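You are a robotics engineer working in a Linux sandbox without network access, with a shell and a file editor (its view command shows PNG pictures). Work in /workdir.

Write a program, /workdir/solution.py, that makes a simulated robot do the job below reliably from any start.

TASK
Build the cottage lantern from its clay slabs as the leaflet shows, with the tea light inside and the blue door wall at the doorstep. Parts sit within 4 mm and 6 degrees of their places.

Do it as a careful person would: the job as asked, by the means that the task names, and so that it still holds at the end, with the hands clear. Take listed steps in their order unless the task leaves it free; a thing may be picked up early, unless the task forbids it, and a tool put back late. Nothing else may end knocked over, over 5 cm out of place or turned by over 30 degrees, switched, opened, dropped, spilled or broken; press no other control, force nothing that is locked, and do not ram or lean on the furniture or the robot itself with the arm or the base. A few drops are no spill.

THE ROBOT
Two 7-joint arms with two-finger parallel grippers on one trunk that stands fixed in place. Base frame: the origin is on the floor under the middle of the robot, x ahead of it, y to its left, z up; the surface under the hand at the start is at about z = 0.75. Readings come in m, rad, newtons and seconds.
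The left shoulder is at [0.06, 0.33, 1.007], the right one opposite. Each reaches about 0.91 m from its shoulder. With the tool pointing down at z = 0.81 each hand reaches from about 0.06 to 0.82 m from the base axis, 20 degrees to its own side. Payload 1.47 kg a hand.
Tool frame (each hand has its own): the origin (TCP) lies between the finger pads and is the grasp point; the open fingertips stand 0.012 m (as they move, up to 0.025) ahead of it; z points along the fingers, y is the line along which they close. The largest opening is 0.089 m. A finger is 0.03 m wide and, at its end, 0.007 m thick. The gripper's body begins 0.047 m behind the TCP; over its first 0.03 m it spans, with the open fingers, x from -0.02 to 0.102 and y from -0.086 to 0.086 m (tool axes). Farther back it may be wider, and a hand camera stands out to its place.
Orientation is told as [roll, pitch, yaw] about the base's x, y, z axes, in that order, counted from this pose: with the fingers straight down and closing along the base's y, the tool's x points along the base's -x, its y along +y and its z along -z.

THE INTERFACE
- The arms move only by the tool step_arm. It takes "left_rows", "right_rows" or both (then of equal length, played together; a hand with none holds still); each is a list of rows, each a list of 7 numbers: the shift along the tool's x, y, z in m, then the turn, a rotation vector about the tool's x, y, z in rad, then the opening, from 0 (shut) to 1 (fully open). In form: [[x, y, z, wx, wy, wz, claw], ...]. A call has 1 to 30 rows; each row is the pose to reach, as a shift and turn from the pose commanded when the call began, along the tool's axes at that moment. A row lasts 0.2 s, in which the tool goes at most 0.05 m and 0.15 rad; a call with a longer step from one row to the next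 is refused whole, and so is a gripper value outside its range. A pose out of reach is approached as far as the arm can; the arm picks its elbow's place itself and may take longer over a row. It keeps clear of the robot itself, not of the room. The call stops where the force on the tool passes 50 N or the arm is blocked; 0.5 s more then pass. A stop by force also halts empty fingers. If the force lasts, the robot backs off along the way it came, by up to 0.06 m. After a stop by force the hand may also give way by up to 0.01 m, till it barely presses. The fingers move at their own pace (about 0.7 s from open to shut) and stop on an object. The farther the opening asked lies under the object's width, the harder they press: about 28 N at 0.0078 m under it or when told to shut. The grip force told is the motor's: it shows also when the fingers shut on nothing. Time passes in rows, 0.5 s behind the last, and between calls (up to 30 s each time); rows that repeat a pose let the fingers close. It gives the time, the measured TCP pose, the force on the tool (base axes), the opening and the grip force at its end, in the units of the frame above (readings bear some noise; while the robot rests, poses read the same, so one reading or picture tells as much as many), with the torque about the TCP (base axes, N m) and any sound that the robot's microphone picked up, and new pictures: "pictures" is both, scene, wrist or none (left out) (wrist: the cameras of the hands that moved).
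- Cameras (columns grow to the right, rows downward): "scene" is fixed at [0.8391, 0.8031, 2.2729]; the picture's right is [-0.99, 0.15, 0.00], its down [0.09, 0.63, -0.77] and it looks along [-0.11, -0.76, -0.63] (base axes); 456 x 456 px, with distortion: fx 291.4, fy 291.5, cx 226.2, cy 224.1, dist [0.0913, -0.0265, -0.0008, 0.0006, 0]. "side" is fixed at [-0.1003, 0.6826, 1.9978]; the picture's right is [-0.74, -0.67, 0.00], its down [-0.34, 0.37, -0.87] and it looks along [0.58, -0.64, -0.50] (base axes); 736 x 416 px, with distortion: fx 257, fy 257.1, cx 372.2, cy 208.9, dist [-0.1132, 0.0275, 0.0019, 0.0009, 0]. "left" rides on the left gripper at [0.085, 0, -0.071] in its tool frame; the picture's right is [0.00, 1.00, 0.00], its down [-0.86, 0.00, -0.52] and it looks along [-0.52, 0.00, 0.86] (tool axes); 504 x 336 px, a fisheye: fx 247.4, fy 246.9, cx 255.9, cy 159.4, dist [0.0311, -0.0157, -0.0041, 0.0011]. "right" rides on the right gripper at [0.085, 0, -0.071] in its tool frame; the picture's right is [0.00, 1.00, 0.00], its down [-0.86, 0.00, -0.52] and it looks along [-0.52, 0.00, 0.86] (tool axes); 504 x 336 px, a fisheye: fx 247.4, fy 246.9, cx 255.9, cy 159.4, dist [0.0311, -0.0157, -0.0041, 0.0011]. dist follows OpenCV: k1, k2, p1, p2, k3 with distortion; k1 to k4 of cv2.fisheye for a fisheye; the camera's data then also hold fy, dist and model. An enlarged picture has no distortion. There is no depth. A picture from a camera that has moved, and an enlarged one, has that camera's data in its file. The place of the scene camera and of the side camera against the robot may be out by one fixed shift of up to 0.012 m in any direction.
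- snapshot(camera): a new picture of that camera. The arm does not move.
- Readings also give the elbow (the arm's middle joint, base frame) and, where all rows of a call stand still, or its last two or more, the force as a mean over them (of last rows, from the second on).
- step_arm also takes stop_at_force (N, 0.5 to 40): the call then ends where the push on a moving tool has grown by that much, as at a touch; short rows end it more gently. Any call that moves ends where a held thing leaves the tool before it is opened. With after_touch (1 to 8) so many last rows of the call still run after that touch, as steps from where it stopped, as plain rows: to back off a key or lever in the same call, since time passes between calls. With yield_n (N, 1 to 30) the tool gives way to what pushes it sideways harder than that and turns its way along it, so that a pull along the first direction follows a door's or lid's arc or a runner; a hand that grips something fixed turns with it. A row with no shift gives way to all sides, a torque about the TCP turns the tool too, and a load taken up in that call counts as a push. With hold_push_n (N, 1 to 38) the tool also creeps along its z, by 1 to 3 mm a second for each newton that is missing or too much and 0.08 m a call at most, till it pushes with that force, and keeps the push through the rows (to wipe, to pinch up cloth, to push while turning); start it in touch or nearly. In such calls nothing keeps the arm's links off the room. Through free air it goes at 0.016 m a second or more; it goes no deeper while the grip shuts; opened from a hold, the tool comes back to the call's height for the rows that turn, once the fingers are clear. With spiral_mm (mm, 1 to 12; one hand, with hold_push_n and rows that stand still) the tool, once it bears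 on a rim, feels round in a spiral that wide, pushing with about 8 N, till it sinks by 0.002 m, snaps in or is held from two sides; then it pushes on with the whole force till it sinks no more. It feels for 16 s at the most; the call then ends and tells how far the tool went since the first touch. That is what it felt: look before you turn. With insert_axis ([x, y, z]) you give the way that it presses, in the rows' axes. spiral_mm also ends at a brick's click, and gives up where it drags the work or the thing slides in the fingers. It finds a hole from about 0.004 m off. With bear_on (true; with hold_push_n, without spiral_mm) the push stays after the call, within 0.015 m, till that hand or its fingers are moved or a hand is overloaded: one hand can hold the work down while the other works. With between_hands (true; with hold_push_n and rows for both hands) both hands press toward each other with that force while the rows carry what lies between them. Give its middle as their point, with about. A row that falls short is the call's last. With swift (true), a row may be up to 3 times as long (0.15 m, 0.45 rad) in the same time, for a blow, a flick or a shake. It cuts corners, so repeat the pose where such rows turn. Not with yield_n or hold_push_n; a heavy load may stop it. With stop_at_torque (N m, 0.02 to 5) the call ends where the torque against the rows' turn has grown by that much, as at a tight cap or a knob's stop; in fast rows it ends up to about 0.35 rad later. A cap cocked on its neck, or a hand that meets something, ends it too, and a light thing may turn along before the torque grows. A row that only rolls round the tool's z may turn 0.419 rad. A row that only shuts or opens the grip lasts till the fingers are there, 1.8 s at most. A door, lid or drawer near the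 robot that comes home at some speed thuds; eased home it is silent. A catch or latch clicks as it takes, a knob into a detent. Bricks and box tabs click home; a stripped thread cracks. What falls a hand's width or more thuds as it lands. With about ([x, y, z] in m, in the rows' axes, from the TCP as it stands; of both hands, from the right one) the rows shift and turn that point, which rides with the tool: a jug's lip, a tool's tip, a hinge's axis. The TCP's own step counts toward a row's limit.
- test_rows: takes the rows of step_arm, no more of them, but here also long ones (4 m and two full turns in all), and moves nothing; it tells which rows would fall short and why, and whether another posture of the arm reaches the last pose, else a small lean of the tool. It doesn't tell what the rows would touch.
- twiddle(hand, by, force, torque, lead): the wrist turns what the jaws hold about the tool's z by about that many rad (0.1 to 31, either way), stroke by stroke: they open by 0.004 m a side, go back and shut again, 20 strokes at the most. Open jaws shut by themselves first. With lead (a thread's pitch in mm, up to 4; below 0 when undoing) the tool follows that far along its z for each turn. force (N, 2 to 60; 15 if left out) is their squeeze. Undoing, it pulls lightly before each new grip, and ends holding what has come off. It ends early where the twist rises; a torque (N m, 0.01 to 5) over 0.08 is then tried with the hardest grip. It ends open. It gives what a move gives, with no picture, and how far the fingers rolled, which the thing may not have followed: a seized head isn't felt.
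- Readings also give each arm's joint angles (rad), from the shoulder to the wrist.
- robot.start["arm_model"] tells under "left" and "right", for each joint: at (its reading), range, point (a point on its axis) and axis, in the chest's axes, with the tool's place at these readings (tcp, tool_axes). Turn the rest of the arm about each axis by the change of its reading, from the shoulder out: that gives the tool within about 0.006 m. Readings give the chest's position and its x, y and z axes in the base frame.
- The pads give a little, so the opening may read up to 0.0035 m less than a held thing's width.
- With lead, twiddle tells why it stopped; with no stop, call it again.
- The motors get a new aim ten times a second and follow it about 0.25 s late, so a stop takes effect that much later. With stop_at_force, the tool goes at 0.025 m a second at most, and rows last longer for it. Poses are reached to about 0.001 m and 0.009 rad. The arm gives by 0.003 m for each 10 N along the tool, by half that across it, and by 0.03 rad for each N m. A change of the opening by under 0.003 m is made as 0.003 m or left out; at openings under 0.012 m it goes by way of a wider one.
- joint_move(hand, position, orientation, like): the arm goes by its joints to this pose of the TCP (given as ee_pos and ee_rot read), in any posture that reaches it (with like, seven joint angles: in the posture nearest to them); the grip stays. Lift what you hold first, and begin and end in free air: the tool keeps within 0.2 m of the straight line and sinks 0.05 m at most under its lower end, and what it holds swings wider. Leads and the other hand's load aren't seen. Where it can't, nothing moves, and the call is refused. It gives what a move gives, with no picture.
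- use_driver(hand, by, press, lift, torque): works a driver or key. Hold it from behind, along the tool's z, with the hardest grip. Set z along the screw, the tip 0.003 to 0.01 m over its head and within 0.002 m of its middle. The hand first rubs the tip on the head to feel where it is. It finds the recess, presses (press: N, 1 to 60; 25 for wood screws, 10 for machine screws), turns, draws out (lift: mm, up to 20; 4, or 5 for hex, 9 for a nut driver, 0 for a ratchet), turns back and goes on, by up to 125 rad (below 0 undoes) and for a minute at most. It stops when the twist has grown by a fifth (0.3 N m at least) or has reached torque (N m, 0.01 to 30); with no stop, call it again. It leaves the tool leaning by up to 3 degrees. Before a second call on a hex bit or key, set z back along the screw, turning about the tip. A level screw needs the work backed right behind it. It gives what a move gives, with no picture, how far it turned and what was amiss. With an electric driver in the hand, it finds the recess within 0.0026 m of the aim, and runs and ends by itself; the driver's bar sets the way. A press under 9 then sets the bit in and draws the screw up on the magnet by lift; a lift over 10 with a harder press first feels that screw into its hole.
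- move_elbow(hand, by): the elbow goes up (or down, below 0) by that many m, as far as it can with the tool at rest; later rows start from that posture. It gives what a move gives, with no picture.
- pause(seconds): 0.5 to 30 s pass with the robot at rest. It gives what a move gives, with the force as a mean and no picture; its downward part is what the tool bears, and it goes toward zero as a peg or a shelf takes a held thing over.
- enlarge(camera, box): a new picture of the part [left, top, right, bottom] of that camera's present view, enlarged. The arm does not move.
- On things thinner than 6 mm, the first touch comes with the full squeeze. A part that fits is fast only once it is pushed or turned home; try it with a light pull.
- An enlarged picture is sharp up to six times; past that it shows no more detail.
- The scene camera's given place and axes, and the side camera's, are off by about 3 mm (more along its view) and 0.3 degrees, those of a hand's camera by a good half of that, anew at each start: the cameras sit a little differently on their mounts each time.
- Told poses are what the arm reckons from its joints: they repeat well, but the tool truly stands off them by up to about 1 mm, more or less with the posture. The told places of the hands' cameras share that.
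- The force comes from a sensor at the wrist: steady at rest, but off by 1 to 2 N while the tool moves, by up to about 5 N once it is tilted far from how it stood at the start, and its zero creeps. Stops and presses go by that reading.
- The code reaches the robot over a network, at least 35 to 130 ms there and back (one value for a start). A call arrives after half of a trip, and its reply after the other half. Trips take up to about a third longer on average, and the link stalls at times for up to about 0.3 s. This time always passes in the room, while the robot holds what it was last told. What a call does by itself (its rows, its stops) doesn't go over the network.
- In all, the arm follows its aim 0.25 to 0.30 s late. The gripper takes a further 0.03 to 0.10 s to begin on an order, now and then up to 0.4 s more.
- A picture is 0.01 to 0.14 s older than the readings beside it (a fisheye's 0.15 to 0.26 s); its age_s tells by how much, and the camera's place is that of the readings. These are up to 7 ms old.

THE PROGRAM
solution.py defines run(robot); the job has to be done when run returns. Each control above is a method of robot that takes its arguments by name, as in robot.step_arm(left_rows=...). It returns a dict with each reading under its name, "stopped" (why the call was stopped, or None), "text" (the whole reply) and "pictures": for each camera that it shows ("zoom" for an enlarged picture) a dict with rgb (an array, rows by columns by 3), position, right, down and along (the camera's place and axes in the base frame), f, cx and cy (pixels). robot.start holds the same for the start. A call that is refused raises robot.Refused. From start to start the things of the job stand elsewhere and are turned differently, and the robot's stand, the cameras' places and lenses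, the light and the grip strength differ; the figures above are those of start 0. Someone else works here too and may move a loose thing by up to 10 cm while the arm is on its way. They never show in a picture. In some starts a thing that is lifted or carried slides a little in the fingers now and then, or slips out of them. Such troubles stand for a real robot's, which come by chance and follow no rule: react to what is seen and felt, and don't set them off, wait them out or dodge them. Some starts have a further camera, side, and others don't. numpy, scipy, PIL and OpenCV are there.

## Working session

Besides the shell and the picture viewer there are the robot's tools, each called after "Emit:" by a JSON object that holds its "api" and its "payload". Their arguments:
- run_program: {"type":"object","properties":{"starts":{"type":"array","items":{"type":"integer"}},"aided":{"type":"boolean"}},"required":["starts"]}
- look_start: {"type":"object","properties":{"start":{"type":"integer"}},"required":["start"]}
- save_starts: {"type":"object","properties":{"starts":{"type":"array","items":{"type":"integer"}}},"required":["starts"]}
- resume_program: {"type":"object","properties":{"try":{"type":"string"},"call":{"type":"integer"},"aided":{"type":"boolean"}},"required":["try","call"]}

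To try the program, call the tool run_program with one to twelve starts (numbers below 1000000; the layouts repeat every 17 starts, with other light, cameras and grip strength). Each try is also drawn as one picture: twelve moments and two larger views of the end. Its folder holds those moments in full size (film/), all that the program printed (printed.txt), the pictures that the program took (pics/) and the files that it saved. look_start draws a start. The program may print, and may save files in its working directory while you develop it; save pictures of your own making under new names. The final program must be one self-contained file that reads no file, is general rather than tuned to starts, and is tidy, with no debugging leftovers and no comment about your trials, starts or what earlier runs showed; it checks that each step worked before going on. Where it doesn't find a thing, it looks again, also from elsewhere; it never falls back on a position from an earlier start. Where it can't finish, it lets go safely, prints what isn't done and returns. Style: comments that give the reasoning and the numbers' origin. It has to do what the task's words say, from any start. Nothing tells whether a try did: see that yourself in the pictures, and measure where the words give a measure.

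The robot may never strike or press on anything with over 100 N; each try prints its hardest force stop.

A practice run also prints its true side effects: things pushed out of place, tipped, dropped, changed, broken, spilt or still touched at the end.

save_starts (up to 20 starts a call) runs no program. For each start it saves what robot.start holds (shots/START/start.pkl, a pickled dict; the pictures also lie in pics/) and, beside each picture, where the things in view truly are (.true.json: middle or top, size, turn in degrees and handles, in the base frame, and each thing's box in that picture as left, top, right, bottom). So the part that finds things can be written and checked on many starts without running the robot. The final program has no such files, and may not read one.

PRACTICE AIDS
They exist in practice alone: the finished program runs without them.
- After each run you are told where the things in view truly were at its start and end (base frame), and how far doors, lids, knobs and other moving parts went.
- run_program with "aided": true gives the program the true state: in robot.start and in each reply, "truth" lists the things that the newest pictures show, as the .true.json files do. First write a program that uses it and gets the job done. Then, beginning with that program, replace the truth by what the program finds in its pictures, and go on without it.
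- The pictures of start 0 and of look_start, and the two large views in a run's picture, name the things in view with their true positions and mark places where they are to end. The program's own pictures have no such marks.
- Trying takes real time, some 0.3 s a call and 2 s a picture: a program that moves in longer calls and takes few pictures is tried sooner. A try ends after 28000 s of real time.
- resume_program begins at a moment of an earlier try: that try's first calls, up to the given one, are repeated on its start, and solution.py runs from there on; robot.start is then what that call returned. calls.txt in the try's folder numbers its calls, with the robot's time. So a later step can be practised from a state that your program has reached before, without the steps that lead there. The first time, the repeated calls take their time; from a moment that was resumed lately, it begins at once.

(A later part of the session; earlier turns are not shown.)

View /workdir/v/a.png

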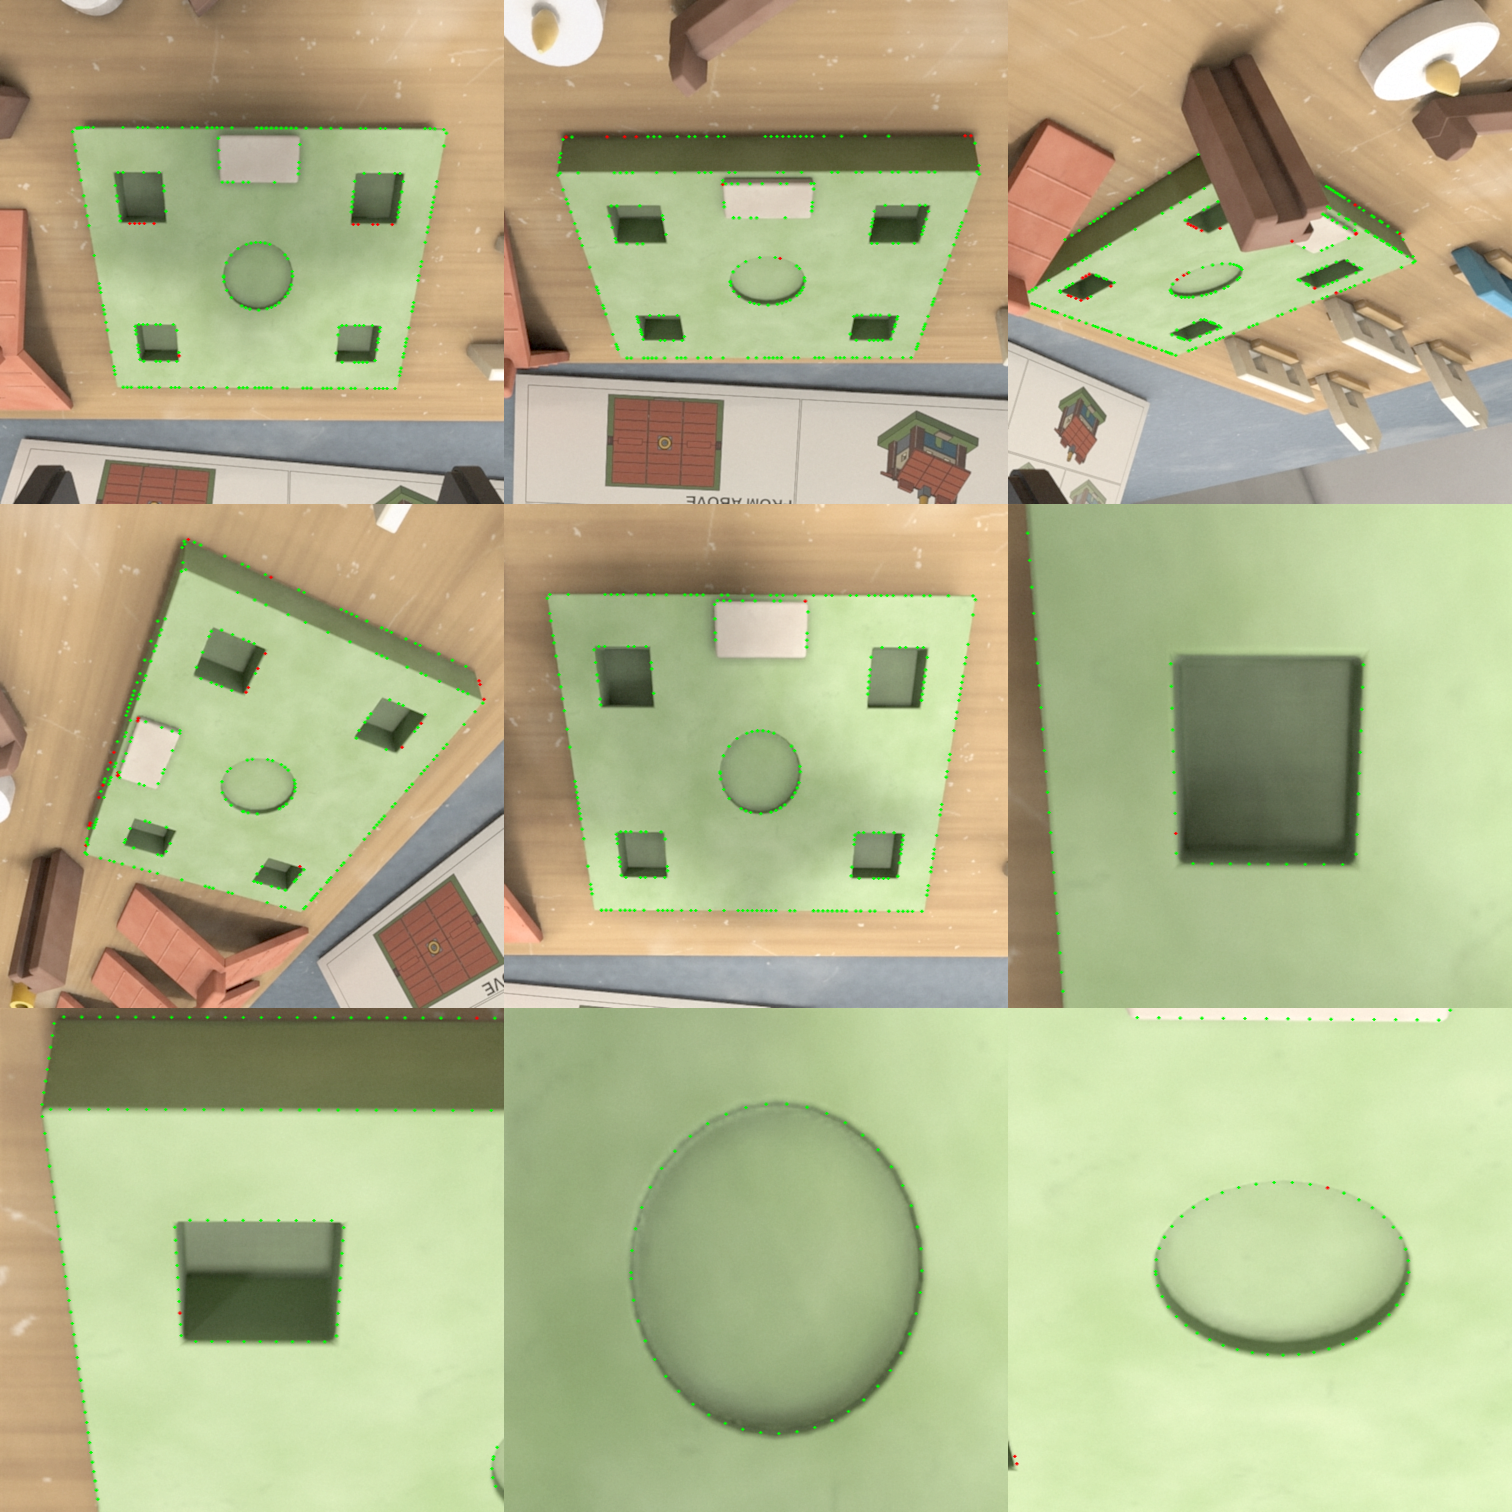

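```bash
cd /workdir && ls -la . src runs && cat build.sh
```

```text
.:
total 92
drwxr-xr-x  9 agent agent  4096 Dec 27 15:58 .
drwxr-xr-x 22 root  root   4096 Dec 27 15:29 ..
drwxr-xr-x  2 agent agent  4096 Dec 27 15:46 __pycache__
-rw-r--r--  1 agent agent    39 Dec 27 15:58 build.sh
-rw-r--r--  1 agent agent  1735 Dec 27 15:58 dev.py
-rw-r--r--  1 agent agent 20418 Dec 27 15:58 lantern.py
-rw-r--r--  1 agent agent  4311 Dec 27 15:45 lib.py
-rw-r--r--  1 agent agent  1465 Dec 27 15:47 meas.py
-rw-r--r--  1 agent agent   703 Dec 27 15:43 mont.py
drwxr-xr-x  2 agent agent  4096 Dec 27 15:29 pics
drwxr-xr-x  9 agent agent  4096 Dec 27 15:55 runs
drwxr-xr-x 19 agent agent  4096 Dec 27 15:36 shots
-rw-r--r--  1 agent agent   672 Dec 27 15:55 solution.py
drwxr-xr-x  2 agent agent  4096 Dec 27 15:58 src
drwxr-xr-x  3 agent agent  4096 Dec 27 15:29 start0
-rw-r--r--  1 agent agent   883 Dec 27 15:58 t1.py
drwxr-xr-x  2 agent agent  4096 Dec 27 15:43 v

runs:
total 36
drwxr-xr-x 9 agent agent 4096 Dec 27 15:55 .
drwxr-xr-x 9 agent agent 4096 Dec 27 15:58 ..
drwxr-xr-x 4 agent agent 4096 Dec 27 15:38 002_start0
drwxr-xr-x 4 agent agent 4096 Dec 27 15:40 003_start0
drwxr-xr-x 4 agent agent 4096 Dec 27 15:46 004_start0
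drwxr-xr-x 4 agent agent 4096 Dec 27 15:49 005_start0
drwxr-xr-x 4 agent agent 4096 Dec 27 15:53 006_start11
drwxr-xr-x 4 agent agent 4096 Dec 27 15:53 006_start2
drwxr-xr-x 4 agent agent 4096 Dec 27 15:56 007_start0

src:
total 44
drwxr-xr-x 2 agent agent 4096 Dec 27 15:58 .
drwxr-xr-x 9 agent agent 4096 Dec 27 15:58 ..
-rw-r--r-- 1 agent agent 1192 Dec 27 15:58 10_geometry.py
-rw-r--r-- 1 agent agent 9182 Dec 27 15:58 20_shapes.py
-rw-r--r-- 1 agent agent  426 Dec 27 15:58 30_views.py
-rw-r--r-- 1 agent agent 8504 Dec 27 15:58 40_fit.py
-rw-r--r-- 1 agent agent 1114 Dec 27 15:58 45_view.py
cd /workdir; cat src/*.py > lantern.py
```

```bash
cd /workdir && cat src/*.py
```

```text
import itertools
from functools import lru_cache, reduce

import cv2
import numpy as np
from scipy.spatial import ConvexHull
from scipy.spatial.transform import Rotation

MM = 0.001
DEG = np.pi / 180
X, Y, Z = np.eye(3)


# ------------------------------------------------------------------ poses (4 x 4, metres)

def pose(axes=np.eye(3), place=(0, 0, 0)):
    T = np.eye(4)
    T[:3, :3], T[:3, 3] = axes, place
    return T


def shift(vector):
    return pose(place=vector)


def turn(vector):
    return pose(cv2.Rodrigues(np.asarray(vector, float))[0])


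def inverse(T):
    return pose(T[:3, :3].T, -T[:3, :3].T @ T[:3, 3])


def apply(T, points):
    return points @ T[:3, :3].T + T[:3, 3]


def rotvec(T):
    return Rotation.from_matrix(T[:3, :3]).as_rotvec()


def norm(v):
    return np.linalg.norm(v, axis=-1)


def unit(v):
    return v / np.maximum(norm(v), 1e-12)[..., None]


def level(angle):
    return np.array([np.cos(angle), np.sin(angle), 0.0])


def frame(z, x, place=(0, 0, 0)):
    """The pose with this z axis whose x axis is as near to x as it can be."""
    z = unit(z)
    x = unit(x - z * (x @ z))
    return pose(np.column_stack([x, np.cross(z, x), z]), place)


# ------------------------------------------------------------------ shapes

COLOURS = BOARD, TABLE, DARK, GREEN, BROWN, RED, YELLOW, BLUE, CREAM, GREY, WHITE = range(11)


class Shape:
    """A union of convex pieces, each given as (corners in mm, colour, edge radius in mm).

    It keeps the pieces' planes (to tell what hides what), samples of the surface (for colour
    and clearance) and samples of the edges (to fit pictures). rims are the round holes' edges,
    as (radius, height, facing up or down), which convex pieces cannot give.
    """

    def __init__(self, pieces, rims=(), spacing=2.0):
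        hulls = [ConvexHull(np.array(corners, float) * MM) for corners, _, _ in pieces]
        planes = [np.unique(hull.equations.round(6) + 0.0, axis=0) for hull in hulls]
        self.planes = np.vstack(planes)
        self.first_plane = np.cumsum([0] + [len(p) for p in planes[:-1]])
        self.corners = np.vstack([hull.points[hull.vertices] for hull in hulls])
        self.middle = (self.corners.min(0) + self.corners.max(0)) / 2
        self.radius = norm(self.corners - self.middle).max()
        self.colour = pieces[0][1]
        self._sample_faces(hulls, pieces, spacing * MM)
        self._sample_edges(hulls, pieces, rims, 0.75 * spacing * MM)
        self.cloud = np.vstack([self.corners, self.points[::4], self.edges[::3]])

    def contains(self, points):
        outside = points @ self.planes[:, :3].T + self.planes[:, 3]
        return (np.maximum.reduceat(outside, self.first_plane, axis=1) < 1e-6).any(1)

    def hides(self, points, eye):
        """Which points have a piece between them and the eye (all in the shape's axes)."""
        at_point = points @ self.planes[:, :3].T + self.planes[:, 3]
        at_eye = self.planes[:, :3] @ eye + self.planes[:, 3]
        crossing = at_point / (at_point - at_eye + 1e-12)
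        enter = np.maximum.reduceat(np.where(at_point > 0, np.where(at_eye > 0, 2, crossing), 0),
                                    self.first_plane, axis=1)
        leave = np.minimum.reduceat(np.where(at_eye > 0, crossing, 1), self.first_plane, axis=1)
        eye_outside = np.maximum.reduceat(at_eye, self.first_plane) > 0
        return ((enter < leave) & eye_outside).any(1)

    def _sample_faces(self, hulls, pieces, spacing):
        """Evenly spread points (a low-discrepancy sequence), each standing for spacing^2."""
        triangles = np.vstack([hull.points[hull.simplices] for hull in hulls])
        normals = np.vstack([hull.equations[:, :3] for hull in hulls])
        colours = np.concatenate([[piece[1]] * len(hull.simplices)
                                  for hull, piece in zip(hulls, pieces)])
        sides = triangles[:, 1:] - triangles[:, :1]
        running_area = np.cumsum(norm(np.cross(sides[:, 0], sides[:, 1])) / 2)
        count = np.arange(int(running_area[-1] / spacing ** 2))
        owner = np.searchsorted(running_area, (count + 0.5) * spacing ** 2)
        share = np.outer(count, [0.7548776662, 0.5698402910]) % 1
        share = np.where(share.sum(1, keepdims=True) > 1, 1 - share, share)
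        points = triangles[owner, 0] + np.einsum("nk,nkj->nj", share, sides[owner])
        keep = np.flatnonzero(~self.contains(points + 0.1 * MM * normals[owner]))
        keep = np.random.default_rng(0).permutation(keep)
        self.points, self.normals = points[keep], normals[owner[keep]]
        self.colours, self.patch = colours[owner[keep]], spacing ** 2

    def _sample_edges(self, hulls, pieces, rims, spacing):
        rows = []
        for hull, (_, colour, radius) in zip(hulls, pieces):
            for face, neighbours in enumerate(hull.neighbors):
                for opposite, other in enumerate(neighbours):
                    n1, n2 = hull.equations[face, :3], hull.equations[other, :3]
                    if other < face or n1 @ n2 > 0.9999:
                        continue
                    a, b = hull.points[np.delete(hull.simplices[face], opposite)]
                    count = max(1, round(norm(b - a) / spacing))
                    rows += [[*(a + (b - a) * (k + 0.5) / count), *n1, *n2, radius * MM, colour]
                             for k in range(count)]
        rows = np.array(rows)
        at, n1, n2 = rows[:, :3], rows[:, 3:6], rows[:, 6:9]
        # Where a neighbouring piece carries a face on, the seam is no edge.
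        for way in (n1 + n2, n1 - n2, n2 - n1):
            rows[self.contains(at + 0.2 * MM * unit(way) + 0.02 * MM * np.cross(n1, n2)), 9] = -1
        rows = rows[rows[:, 9] >= 0]
        solid = len(rows)
        for radius, height, facing in rims:
            for angle in np.arange(0, 2 * np.pi, spacing / (radius * MM)):
                point = (radius * level(angle) + height * Z) * MM
                rows = np.vstack([rows, [*point, *(facing * Z), *-level(angle), 0, self.colour]])
        order = np.random.default_rng(0).permutation(len(rows))
        rows, self.is_rim = rows[order], order >= solid
        self.edges, self.left, self.right = rows[:, :3], rows[:, 3:6], rows[:, 6:9]
        self.rounding, self.edge_colours, self.edge_spacing = rows[:, 9], rows[:, 10].astype(int), spacing


def box(x, y, z):
    """Corners of a box; a single number is a half width about zero."""
    return list(itertools.product(*[(-s, s) if np.isscalar(s) else s for s in (x, y, z)]))


def lathe(profile, sides=24):
    return [radius * level(2 * np.pi * k / sides) + height * Z
            for radius, height in profile for k in range(sides)]


def along_x(outline, half):
    return [(x, y, z) for y, z in outline for x in (-half, half)]


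def along_y(outline, half):
    return [(x, y, z) for x, z in outline for y in (-half, half)]


def mirrored(corners, axis):
    return np.array(corners, float) * (1 - 2 * axis)


def slab_shape():
    """Origin in the middle of the top face; x along the long side; the doorstep at -y."""
    (x0, x1), (y0, y1) = [(s - 12.5, s + 12.5) for s in SOCKET]
    blocks = [box(92, 74, (-22, -16)), box(92, y0, (-16, 0))]
    for side in (box(92, (y1, 74), (-16, 0)), box(x0, (y0, y1), (-16, 0)),
                 box((x1, 92), (y0, y1), (-16, 0)), box((-92, -x1), (y0, y1), (-16, 0))):
        blocks += [side, mirrored(side, Y)]
    step = (box(20, (-71.5, -50.5), (0, 4)), CREAM, 1)
    return Shape([(b, GREEN, 0.3) for b in blocks] + [step], [(19.75, 0, 1)], spacing=3.5)


def post_shape():
    """Origin in the middle; the grooves are in the faces at -x and -y."""
    pieces = []
    for x, y in (((-7.5, 12), (-7.5, 12)), ((-12, -7.5), (4.6, 12)), ((4.6, 12), (-12, -7.5)),
                 ((-12, -4.6), (-12, -7.5)), ((-12, -7.5), (-7.5, -4.6))):
        ends = box(np.clip(x, -10.5, 10.5), np.clip(y, -10.5, 10.5), 46)
        pieces.append((box(x, y, 44.5) + ends, BROWN, 0.5))
    return Shape(pieces)


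def wall_shape(half, colour, openings=(), sill=0, lintel=0, extra=(), top=38, rounding=1.0):
    """Origin in the middle of the foot; x along the wall. openings are ranges of x."""
    blocks = [box(half, 4, (lintel, top))] + [box(half, 4, (0, sill))] * (sill > 0)
    ends = [-half, *itertools.chain(*openings), half] if openings else []
    blocks += [box(pier, 4, (sill, lintel)) for pier in zip(ends[::2], ends[1::2])]
    return Shape([(b, colour, rounding) for b in blocks + list(extra)])


def gable_shape():
    horn = along_y([(7.5, 57.5), (24.5, 57.5), (7.5, 70.7)], 4)
    shoulders = along_y([(-34, 50), (34, 50), (24.5, 57.5), (-24.5, 57.5)], 4)
    return wall_shape(34, CREAM, [(-9, 9)], 9, 27, [shoulders, horn, mirrored(horn, X)], 50, 0.3)


def beam_shape():
    """Origin in the middle of the underside; x along the beam; a finial on each end."""
    body = along_x([(-7, 0), (7, 0), (7, 13.3), (0, 18), (-7, 13.3)], 91)
    finial = box((83.3, 90.7), 6.8, (13.3, 30)) + box((86.3, 90.7), 4, (35, 36))
    return Shape([(b, BROWN, 0.5) for b in (body, finial, mirrored(finial, X))])


def roof_shape(handle):
    """Origin between the eaves' undersides; x along the ridge."""
    slope = along_x([(0, 44), (68, 0), (68, 5.5), (0, 52)], 27)
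    return Shape([(slope, RED, 0.3), (mirrored(slope, Y), RED, 0.3)] + handle, spacing=2.5)


SOCKET = (62, 42)   # mm from the slab's middle to a socket's, along and across
SHAPES = {
    "floor slab": slab_shape(),
    "tea light": Shape([(lathe([(19, 0), (19, 16.5)], 32), WHITE, 0.7),
                        (lathe([(3, 16.5), (4.5, 24), (3.6, 29), (0.9, 36)], 12), YELLOW, 0)], spacing=1.5),
    "corner post": post_shape(),
    "door wall": wall_shape(54, BLUE, [(-11.5, 11.5)], 0, 26),
    "long grey wall": wall_shape(54, GREY),
    "short grey wall": wall_shape(34, GREY),
    "window wall": wall_shape(54, CREAM, [(-35, -17), (17, 35)], 9, 27, rounding=0.5),
    "gable wall": gable_shape(),
    "ridge beam": beam_shape(),
    "crested roof": roof_shape([(box(18, 4, (48, 70.7)), RED, 2)]),
    "chimney roof": roof_shape([(box(12, 12, (44, 76)), GREY, 0.7),
                                (lathe([(5, 76), (5, 86), (2.2, 89.5)], 16), GREY, 0)]),
    "chimney pot": Shape([(lathe([(9.5, 0), (10.5, 1.3), (9.5, 24)]), YELLOW, 0)],
                         [(5.7, 24, 1), (5.7, 0, -1)], spacing=1.0),
}


# ------------------------------------------------------------------ pictures

FAINT = 0.05   # a step in tone (log brightness over two pixels) that is only just an edge


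def sample(image, pixels):
    """The image's values at these (column, row) places, given as a 2-d array of places."""
    return cv2.remap(image, pixels.astype(np.float32), None, cv2.INTER_LINEAR,
                     borderMode=cv2.BORDER_REPLICATE)


# ------------------------------------------------------------------ fitting shapes to edges

class Link:
    """One pose in a chain of poses. slack is how far a fit may move it, as standard
    deviations along (mm) and about (degrees) its own x, y and z; without it, it stays."""

    def __init__(self, T, slack=None):
        self.T, self.first = T.copy(), T.copy()
        self.slack = None if slack is None else np.array(slack) * np.repeat([MM, DEG], 3)

    def moved(self):
        change = inverse(self.first) @ self.T
        return np.r_[change[:3, 3], rotvec(change)]


class Chained:
    """Something whose pose is the product of a chain of links."""

    def __init__(self, chain):
        self.chain = [link if isinstance(link, Link) else Link(link) for link in chain]

    @property
    def T(self):
        return reduce(np.matmul, [link.T for link in self.chain])


class Body(Chained):
    def __init__(self, shape, *chain):
        super().__init__(chain)
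        self.shape = shape
        self.support = 0.0   # after a fit: the share of its edges that the pictures bear out
        self.seen = 0.0      # after a fit: the length of its edges that were in view


def hidden(points, eye, bodies):
    """Which points one of the bodies hides from the eye."""
    result = np.zeros(len(points), bool)
    ways, ranges = unit(points - eye), norm(points - eye)
    for body in bodies:
        T, shape = body.T, body.shape
        middle = apply(T, shape.middle) - eye
        near = (~result & (norm(np.cross(ways, middle)) < shape.radius)
                & (ranges > norm(middle) - shape.radius))
        if near.any():
            back = inverse(T)
            result[near] = shape.hides(apply(back, points[near]), apply(back, eye))
    return result


class Trace:
    """A body's visible edges in one view, with the picture's nearest edges across each."""

    MOST = 260   # samples: more would only repeat one another

    def __init__(self, body, view, bodies, reach):
        self.body, self.view = body, view
        shape, T, eye = body.shape, body.T, view.T[:3, 3]
        to_eye = unit(apply(inverse(T), eye) - shape.edges)
        facing = np.array([(shape.left * to_eye).sum(1), (shape.right * to_eye).sum(1)])
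        outline = facing[0] * facing[1] < 0
        bend = (shape.left * shape.right).sum(1)
        crease = (facing.min(0) > 0.05) & (bend < 0.6)
        wanted = np.where(shape.is_rim, facing[0] > 0.1, outline | crease)
        index = np.flatnonzero(wanted & view.shows(apply(T, shape.edges), 4))
        in_view, index = len(index), index[:2 * self.MOST]
        tangent = unit(np.cross(shape.left[index], shape.right[index]))
        bisector = unit(shape.left[index] + shape.right[index])
        outward = unit(np.cross(tangent, to_eye[index]))
        outward *= np.sign((outward * bisector).sum(1) + 1e-9)[:, None]
        # A rounded edge shows inside the sharp corner: go to its arc's middle, then outward.
        radius, outline = shape.rounding[index, None], outline[index]
        points = (shape.edges[index] - radius * bisector / np.sqrt((1 + bend[index, None]) / 2)
                  + radius * np.where(outline[:, None], outward, bisector))
        lifted = shape.edges[index] + 0.15 * MM * (bisector + to_eye[index])
        keep = ~hidden(apply(T, lifted), eye, bodies) & (np.abs((tangent * to_eye[index]).sum(1)) < 0.97)
        self.length = keep.sum() * shape.edge_spacing * in_view / max(len(index), 1)
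        keep = np.flatnonzero(keep)[:self.MOST]
        self.index, self.points, self.outline = index[keep], points[keep], outline[keep]
        if len(keep):
            self._search(tangent[keep], outward[keep], reach)

    def _search(self, tangent, outward, reach):
        view, T = self.view, self.body.T
        self.pixels, depth = view.project(apply(T, self.points))
        along = unit(view.project(apply(T, self.points + MM * tangent))[0] - self.pixels)
        self.across = along[:, ::-1] * [1, -1]
        out = view.project(apply(T, self.points + MM * outward))[0] - self.pixels
        self.across *= np.sign((self.across * out).sum(1) + 1e-9)[:, None]
        self.scale = depth / view.f   # metres a pixel
        span = int(np.clip(2.5 * reach / np.median(self.scale), 5, 60))
        steps = np.arange(-span - 2, span + 3)
        grid = self.pixels[:, None] + steps[None, :, None] * self.across[:, None]
        profile = sum(sample(view.tones, grid + k * along[:, None]) for k in (-2, 0, 2)) / 3
        slope = norm(profile[:, 2:] - profile[:, :-2])
        before, here, after = slope[:, :-2], slope[:, 1:-1], slope[:, 2:]
        strength = np.where((here > before) & (here >= after), here ** 2 / (here ** 2 + FAINT ** 2), 0)
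        spot = steps[2:-2] + (before - after) / (2 * (before - 2 * here + after) - 1e-9)
        strength *= self._colour_agrees(grid[:, 2:-2])
        best = np.argsort(-strength * np.exp(-(steps[2:-2] / span) ** 2), axis=1)[:, :5]
        self.strength = np.take_along_axis(strength, best, 1)
        self.spots = np.take_along_axis(spot, best, 1)

    def _colour_agrees(self, grid):
        return 1.0

    def match(self, width):
        """Each sample's way to its likeliest edge (m), and how sure that edge is."""
        points = apply(self.body.T, self.points)
        offset = ((self.view.project(points)[0] - self.pixels) * self.across).sum(1)
        gaps = (self.spots - offset[:, None]) * self.scale[:, None]
        spread = np.hypot(width, 0.6 * self.scale)[:, None]
        likely = self.strength * np.exp(-0.5 * (gaps / spread) ** 2)
        best = likely.argmax(1)[:, None]
        return points, np.take_along_axis(gaps, best, 1)[:, 0], np.take_along_axis(likely, best, 1)[:, 0]

    def equations(self, width, columns):
        """Weighted rows of the linearised fit: how each free link moves each sample."""
        points, gaps, likely = self.match(width)
        camera = self.view.T
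        local = apply(inverse(camera), points)
        pull = np.c_[self.across, -(self.across * local[:, :2]).sum(1) / local[:, 2]] @ camera[:3, :3].T
        rows = np.zeros((len(points), 6 * len(columns)))
        for sign, chain in ((1, self.body.chain), (-1, self.view.chain)):
            T = np.eye(4)
            for link in chain:
                T = T @ link.T
                if link in columns:
                    twist = np.cross(points - T[:3, 3], pull)
                    rows[:, columns[link]] += sign * np.c_[pull @ T[:3, :3], twist @ T[:3, :3]]
        # Errors are alike along about 15 mm of an edge, so samples nearer than that share a vote.
        votes = min(1.0, self.length / (15 * MM) / len(points))
        error = np.hypot(np.hypot(0.1 * MM, 0.3 * self.scale), 0.3 * width)
        weight = np.sqrt(votes * np.where(self.outline, 1, 0.5) * likely / (likely + 0.15)) / error
        return rows * weight[:, None], gaps * weight


def fit(bodies, views, others=(), reach=1.5 * MM):
    """Move the free links of bodies and views till the edges agree; others only hide.

    reach is about how far off the bodies may be at first; the search narrows from there.
    """
    links = [link for item in (*bodies, *views) for link in item.chain if link.slack is not None]
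    links = list(dict.fromkeys(links))
    columns = {link: slice(6 * k, 6 * k + 6) for k, link in enumerate(links)}
    prior = np.concatenate([link.slack for link in links]) ** -2.0
    for width in np.geomspace(reach, 0.35 * MM, 2 + int(reach > MM) + int(reach > 2.5 * MM)):
        traces = [Trace(body, view, [*bodies, *others, *view.hiders], width)
                  for body in bodies for view in views]
        traces = [trace for trace in traces if len(trace.points)]
        for narrowing in (1, 0.8, 0.6, 0.5):
            normal = np.diag(prior)
            right = -prior * np.concatenate([link.moved() for link in links])
            for trace in traces:
                rows, gaps = trace.equations(width * narrowing, columns)
                normal, right = normal + rows.T @ rows, right + rows.T @ gaps
            step = np.linalg.solve(normal, right)
            for link, column in columns.items():
                link.T = link.T @ shift(step[column][:3]) @ turn(step[column][3:])
    for body in bodies:
        own = [trace for trace in traces if trace.body is body]
        body.seen = sum(trace.length for trace in own)
        body.support = sum(trace.length * trace.match(0.3 * MM)[2].mean() for trace in own) / (body.seen + 1e-9)
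    return traces


class View(Chained):
    """An enlarged (hence undistorted) picture and the chain of poses that leads to its camera."""

    def __init__(self, picture, chain, hiders=()):
        super().__init__(chain)
        self.hiders = list(hiders)
        self.f, self.centre = picture["f"], np.array([picture["cx"], picture["cy"]])
        self.rgb = picture["rgb"]
        self.size = np.array(self.rgb.shape[1::-1])
        # Logarithms make an edge as strong in shade as in light. Hue counts double, since
        # shadows draw edges in brightness alone.
        logs = np.log(cv2.GaussianBlur(self.rgb.astype(np.float32), (0, 0), 0.8) + 30)
        self.tones = (2 * logs - logs.mean(2, keepdims=True)) / np.float32(np.sqrt(3))

    def project(self, points):
        local = apply(inverse(self.T), points)
        depth = np.maximum(local[..., 2], 1e-3)
        return self.centre + self.f * local[..., :2] / depth[..., None], depth

    def shows(self, points, margin=0):
        pixels, depth = self.project(points)
        return ((pixels > margin) & (pixels < self.size - 1 - margin)).all(-1) & (depth > 0.02)
```

```bash
cd /workdir && cat lib.py dev.py t1.py meas.py mont.py
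```

```text
import numpy as np, os, sys, time, json, cv2
from scipy.spatial.transform import Rotation as Rot
R0=np.diag([-1.,1,-1])
def rot(rpy): return Rot.from_euler('xyz',rpy).as_matrix()@R0
CAMP=np.array([.085,0,-.071]); CA=np.array([[0,1,0],[-.8567,0,-.5158],[-.5158,0,.8567]])
def fish(c,P):
    v=np.array([c['right'],c['down'],c['along']])@(np.array(P)-c['position'])
    r=np.hypot(v[0],v[1]);t=np.arctan2(r,v[2]);k=c['dist']
    td=t*(1+k[0]*t**2+k[1]*t**4+k[2]*t**6+k[3]*t**8)
    return np.array([c['cx']+c['f']*td*v[0]/r,c['cy']+c['fy']*td*v[1]/r]),np.linalg.norm(v)
class H:
    def __init__(s,robot,side):
        s.r=robot;s.side=side
        s.p=np.array(robot.start[side+'_ee_pos']);s.R=rot(robot.start[side+'_ee_rot']);s.g=1.
        s.c=dict(robot.start['pictures'][side]) if side in robot.start['pictures'] else dict(f=247.4,fy=246.9,cx=255.9,cy=159.4,dist=[0.0311,-0.0157,-0.0041,0.0011])
    def go(s,p,R=None,g=None,v=.04,**kw):
        p=np.array(p,float);R=s.R if R is None else R; g=s.g if g is None else g
        d=s.R.T@(p-s.p);w=Rot.from_matrix(s.R.T@R).as_rotvec()
        n=max(1,int(np.ceil(max(np.linalg.norm(d)/v,np.linalg.norm(w)/.13))))
        n=min(n,29)
        rows=[[*(d*k/n),*(w*k/n),g] for k in range(1,n+1)]
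        rows+=[rows[-1]]
        o=s.r.step_arm(**{s.side+'_rows':[[float(x) for x in r] for r in rows]},**kw)
        s.p,s.R,s.g=p,R,g
        err=np.array(o[s.side+'_ee_pos'])-p
        print(o['time'],o['stopped'],o[s.side+'_ee_pos'],np.round(err*1000,1),o[s.side+'_force'],o[s.side+'_width'])
        if o['stopped'] or np.linalg.norm(err)>.003:
            s.p=np.array(o[s.side+'_ee_pos']);s.R=rot(o[s.side+'_ee_rot'])
        s.o=o
        return o
    def cam(s):
        c=dict(s.c);c['position']=s.p+s.R@CAMP
        c['right'],c['down'],c['along']=(s.R@CA.T).T
        return c
    def zoom(s,P,size,name=None):
        u,d=fish(s.cam(),P);h=max(42,size/2/d*247)
        box=[int(max(0,u[0]-h)),int(max(0,u[1]-h)),int(min(504,u[0]+h)),int(min(336,u[1]+h))]
        o=s.r.enlarge(camera=s.side,box=box)
        if name: save(o['pictures']['zoom'],name,o.get('truth'))
        return o
    def aim(s,P,dist,yaw,pitch,off=0.25):
        R=rot([0,pitch,yaw]);A=(R@CA.T).T
        look=np.cos(off)*A[2]-np.sin(off)*A[1]
        return s.go(np.array(P)-look*dist-R@CAMP,R)
def save(z,name,truth=None):
    cv2.imwrite(name+'.png',z['rgb'][...,::-1])
    d={a:(np.array(b).tolist()) for a,b in z.items() if a!='rgb'}
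    if truth is not None: d['truth']=truth
    json.dump(d,open(name+'.json','w'))

def rodr(a,t):
    x,y,z=a;c,s=np.cos(t),np.sin(t);C=1-c
    return np.array([[c+x*x*C,x*y*C-z*s,x*z*C+y*s],[y*x*C+z*s,c+y*y*C,y*z*C-x*s],[z*x*C-y*s,z*y*C+x*s,c+z*z*C]])
class Kin:
    def __init__(s,start,side):
        m=start['arm_model'][side];C=np.array(start['chest axes']).T;c=np.array(start['chest position'])
        s.q0=np.array(m['at']);s.lo,s.hi=np.array(m['range']).T
        s.pt=np.array(m['point'])@C.T+c;s.ax=np.array(m['axis'])@C.T;s.ax/=np.linalg.norm(s.ax,axis=1)[:,None]
        s.p=C@np.array(m['tcp'])+c;s.R=C@np.array(m['tool_axes']).T
    def fk(s,q):
        R=np.eye(3);t=np.zeros(3);P=[];A=[]
        for i in range(7):
            P.append(R@s.pt[i]+t);A.append(R@s.ax[i])
            Ri=rodr(s.ax[i],q[i]-s.q0[i]);t=t+R@(s.pt[i]-Ri@s.pt[i]);R=R@Ri
        return R@s.p+t,R@s.R,np.array(P),np.array(A)
    def ik(s,p,R,q):
        q=q.copy()
        for it in range(100):
            a,B,P,A=s.fk(q);e=np.r_[p-a,.3*Rot.from_matrix(R@B.T).as_rotvec()]
            if np.linalg.norm(e)<2e-4: return q
            J=np.vstack([np.cross(A,a-P).T,.3*A.T])
            d=J.T@np.linalg.solve(J@J.T+1e-3*np.eye(6),e);d*=min(1,.3/np.abs(d).max())
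            q=np.clip(q+d,s.lo+.05,s.hi-.05)
def rpy(R): return [float(v) for v in Rot.from_matrix(R@R0).as_euler('xyz')]
def frame(z,x):
    z=np.array(z,float);z/=np.linalg.norm(z);x=np.array(x,float);x-=z*(x@z);x/=np.linalg.norm(x)
    return np.array([x,np.cross(z,x),z]).T
def jm(h,p,R,like=None):
    kw={} if like is None else dict(like=[float(v) for v in like])
    o=h.r.joint_move(hand=h.side,position=[float(v) for v in p],orientation=rpy(R),**kw)
    h.p=np.array(p,float);h.R=R;h.o=o
    print('jm',o['time'],o['stopped'],o[h.side+'_ee_pos'],o[h.side+'_joint angles'])
    return o
from lantern import *
import json,glob,os
def loadpic(n):
    d=json.load(open(n+'.json'));d['rgb']=np.ascontiguousarray(cv2.imread(n+'.png')[...,::-1]);return d
def campose(d): 
    return pose(Rotation.from_matrix(np.array([d['right'],d['down'],d['along']]).T).as_matrix(),d['position'])
def overlay(view,traces,k=1,gamma=.7,label=''):
    im=(255*(view.rgb[...,::-1]/255.)**gamma).astype('u1');im=cv2.resize(im,None,fx=k,fy=k,interpolation=cv2.INTER_CUBIC)
    for t in traces:
        if t.view is not view: continue
        P,g,l=t.match(.3*MM);u=view.project(P)[0]
        for p,ll in zip(u,l):
            cv2.circle(im,(int((p[0]+.5)*k*16-8),int((p[1]+.5)*k*16-8)),16,(0,255,0) if ll>.4 else (0,0,255),-1,cv2.LINE_AA,4)
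    cv2.putText(im,label,(3,14),0,.5,(255,255,0),1)
    return im
def sheet(ims,cols,out,size=None):
    if size: ims=[cv2.resize(i,None,fx=size/max(i.shape),fy=size/max(i.shape),interpolation=cv2.INTER_AREA) for i in ims]
    h=max(i.shape[0] for i in ims);w=max(i.shape[1] for i in ims)
    ims=[np.pad(i,((0,h-i.shape[0]),(0,w-i.shape[1]),(0,0))) for i in ims]
    while len(ims)%cols: ims.append(np.zeros_like(ims[0]))
    cv2.imwrite(out,np.vstack([np.hstack(ims[i:i+cols]) for i in range(0,len(ims),cols)]))
NAMES={'green floor slab':'floor slab','battery tea light':'tea light','brown corner post':'corner post','crested roof piece':'crested roof'}
def truth_pose(t):
    kind=NAMES.get(t['name'],t['name']);sh=SHAPES[kind]
    return kind,shift(t['centre'])@turn(Z*t['yaw']*DEG)@shift(-sh.middle)
def truths(s):
    th={}
    for f in glob.glob(f'/workdir/shots/{s}/pics/*.true.json'):
        for t in json.load(open(f))['things']: th[(t['name'],tuple(t['centre']))]=t
    return list(th.values())
from dev import *
import time
np.set_printoptions(precision=2,suppress=True,linewidth=150)
for k,s in SHAPES.items(): print(k,len(s.points),len(s.edges),len(s.planes),len(s.cloud))
mount=Link(np.eye(4),[2,2,2,.2,.2,.2])
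names=[f'runs/003_start0/slab{i}' for i in range(4)]+['runs/005_start0/'+n for n in('slab','sock','sock1','rec','rec1')]
views=[]
for n in names:
    d=loadpic(n);views.append(View(d,[Link(campose(d),[.3,.3,.3,.05,.05,.05]),mount]))
B=[Body(SHAPES[k],Link(T,[.5,.5,.3,.05,.05,.5])) for k,T in (truth_pose(t) for t in truths(0) if t['tilt']==0)]
slab=[b for b in B if b.shape is SHAPES['floor slab']]
t=time.time();tr=fit(slab,views,[b for b in B if b not in slab],reach=3*MM);print(time.time()-t)
print(mount.moved()*1e3,slab[0].chain[0].moved()*1e3,slab[0].support)
for v in views: print(v.chain[0].moved()*1e3)
sheet([overlay(v,tr) for v in views],3,'v/a.png')
from lib import *
def load(n):
    d=json.load(open(n+'.json'));d['rgb']=cv2.imread(n+'.png')[...,::-1]
    for k in('position','right','down','along'): d[k]=np.array(d[k])
    return d
def rect(d,o,u,v,ur,vr,px=500,step=10,label=''):
    "plane o+a*u+b*v, a in ur (mm), b in vr (mm), b up"
    s=px/max(ur[1]-ur[0],vr[1]-vr[0])
    a,b=np.meshgrid(ur[0]+(np.arange(px)+.5)/s,vr[1]-(np.arange(px)+.5)/s)
    P=np.array(o)+a[...,None]*np.array(u)/1e3+b[...,None]*np.array(v)/1e3-d['position']
    z=P@d['along'];x=d['cx']+d['f']*(P@d['right'])/z;y=d['cy']+d['f']*(P@d['down'])/z
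    im=cv2.remap(np.ascontiguousarray(d['rgb'][...,::-1]),x.astype('f'),y.astype('f'),cv2.INTER_CUBIC)
    im=(255*(im/255.)**.65).astype('u1');g=im.copy()
    for a in np.arange(np.ceil(ur[0]/step)*step,ur[1],step):
        X=int((a-ur[0])*s);cv2.line(g,(X,0),(X,px),(255,255,0),1);cv2.putText(im,'%d'%a,(X+1,px-4),0,.35,(0,0,255),1);cv2.putText(g,'%d'%a,(X+1,px-4),0,.35,(0,0,255),1)
    for b in np.arange(np.ceil(vr[0]/step)*step,vr[1],step):
        Y=int((vr[1]-b)*s);cv2.line(g,(0,Y),(px,Y),(255,255,0),1);cv2.putText(im,'%d'%b,(1,Y-2),0,.35,(0,0,255),1);cv2.putText(g,'%d'%b,(1,Y-2),0,.35,(0,0,255),1)
    im=cv2.addWeighted(im,.65,g,.35,0);cv2.putText(im,label,(30,14),0,.5,(0,255,255),1)
    return im
def sheet(ims,cols,out):
    while len(ims)%cols: ims.append(np.zeros_like(ims[0]))
    cv2.imwrite(out,np.vstack([np.hstack(ims[i:i+cols]) for i in range(0,len(ims),cols)]))
import cv2,numpy as np,sys,os
# mont.py out cols size rot180 files...
out,cols,size,r=sys.argv[1],int(sys.argv[2]),int(sys.argv[3]),int(sys.argv[4])
ims=[]
for f in sys.argv[5:]:
    im=cv2.imread(f)
    if im is None: continue
    if r: im=cv2.rotate(im,cv2.ROTATE_180)
    k=size/max(im.shape[:2]); im=cv2.resize(im,None,fx=k,fy=k,interpolation=cv2.INTER_AREA if k<1 else cv2.INTER_CUBIC)
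    c=np.zeros((size,size,3),np.uint8); c[:im.shape[0],:im.shape[1]]=im[:size,:size]
    cv2.putText(c,os.path.basename(f)[:-4],(3,14),0,.5,(0,255,255),1); ims.append(c)
while len(ims)%cols: ims.append(np.zeros_like(ims[0]))
cv2.imwrite(out,np.vstack([np.hstack(ims[i:i+cols]) for i in range(0,len(ims),cols)]))
```

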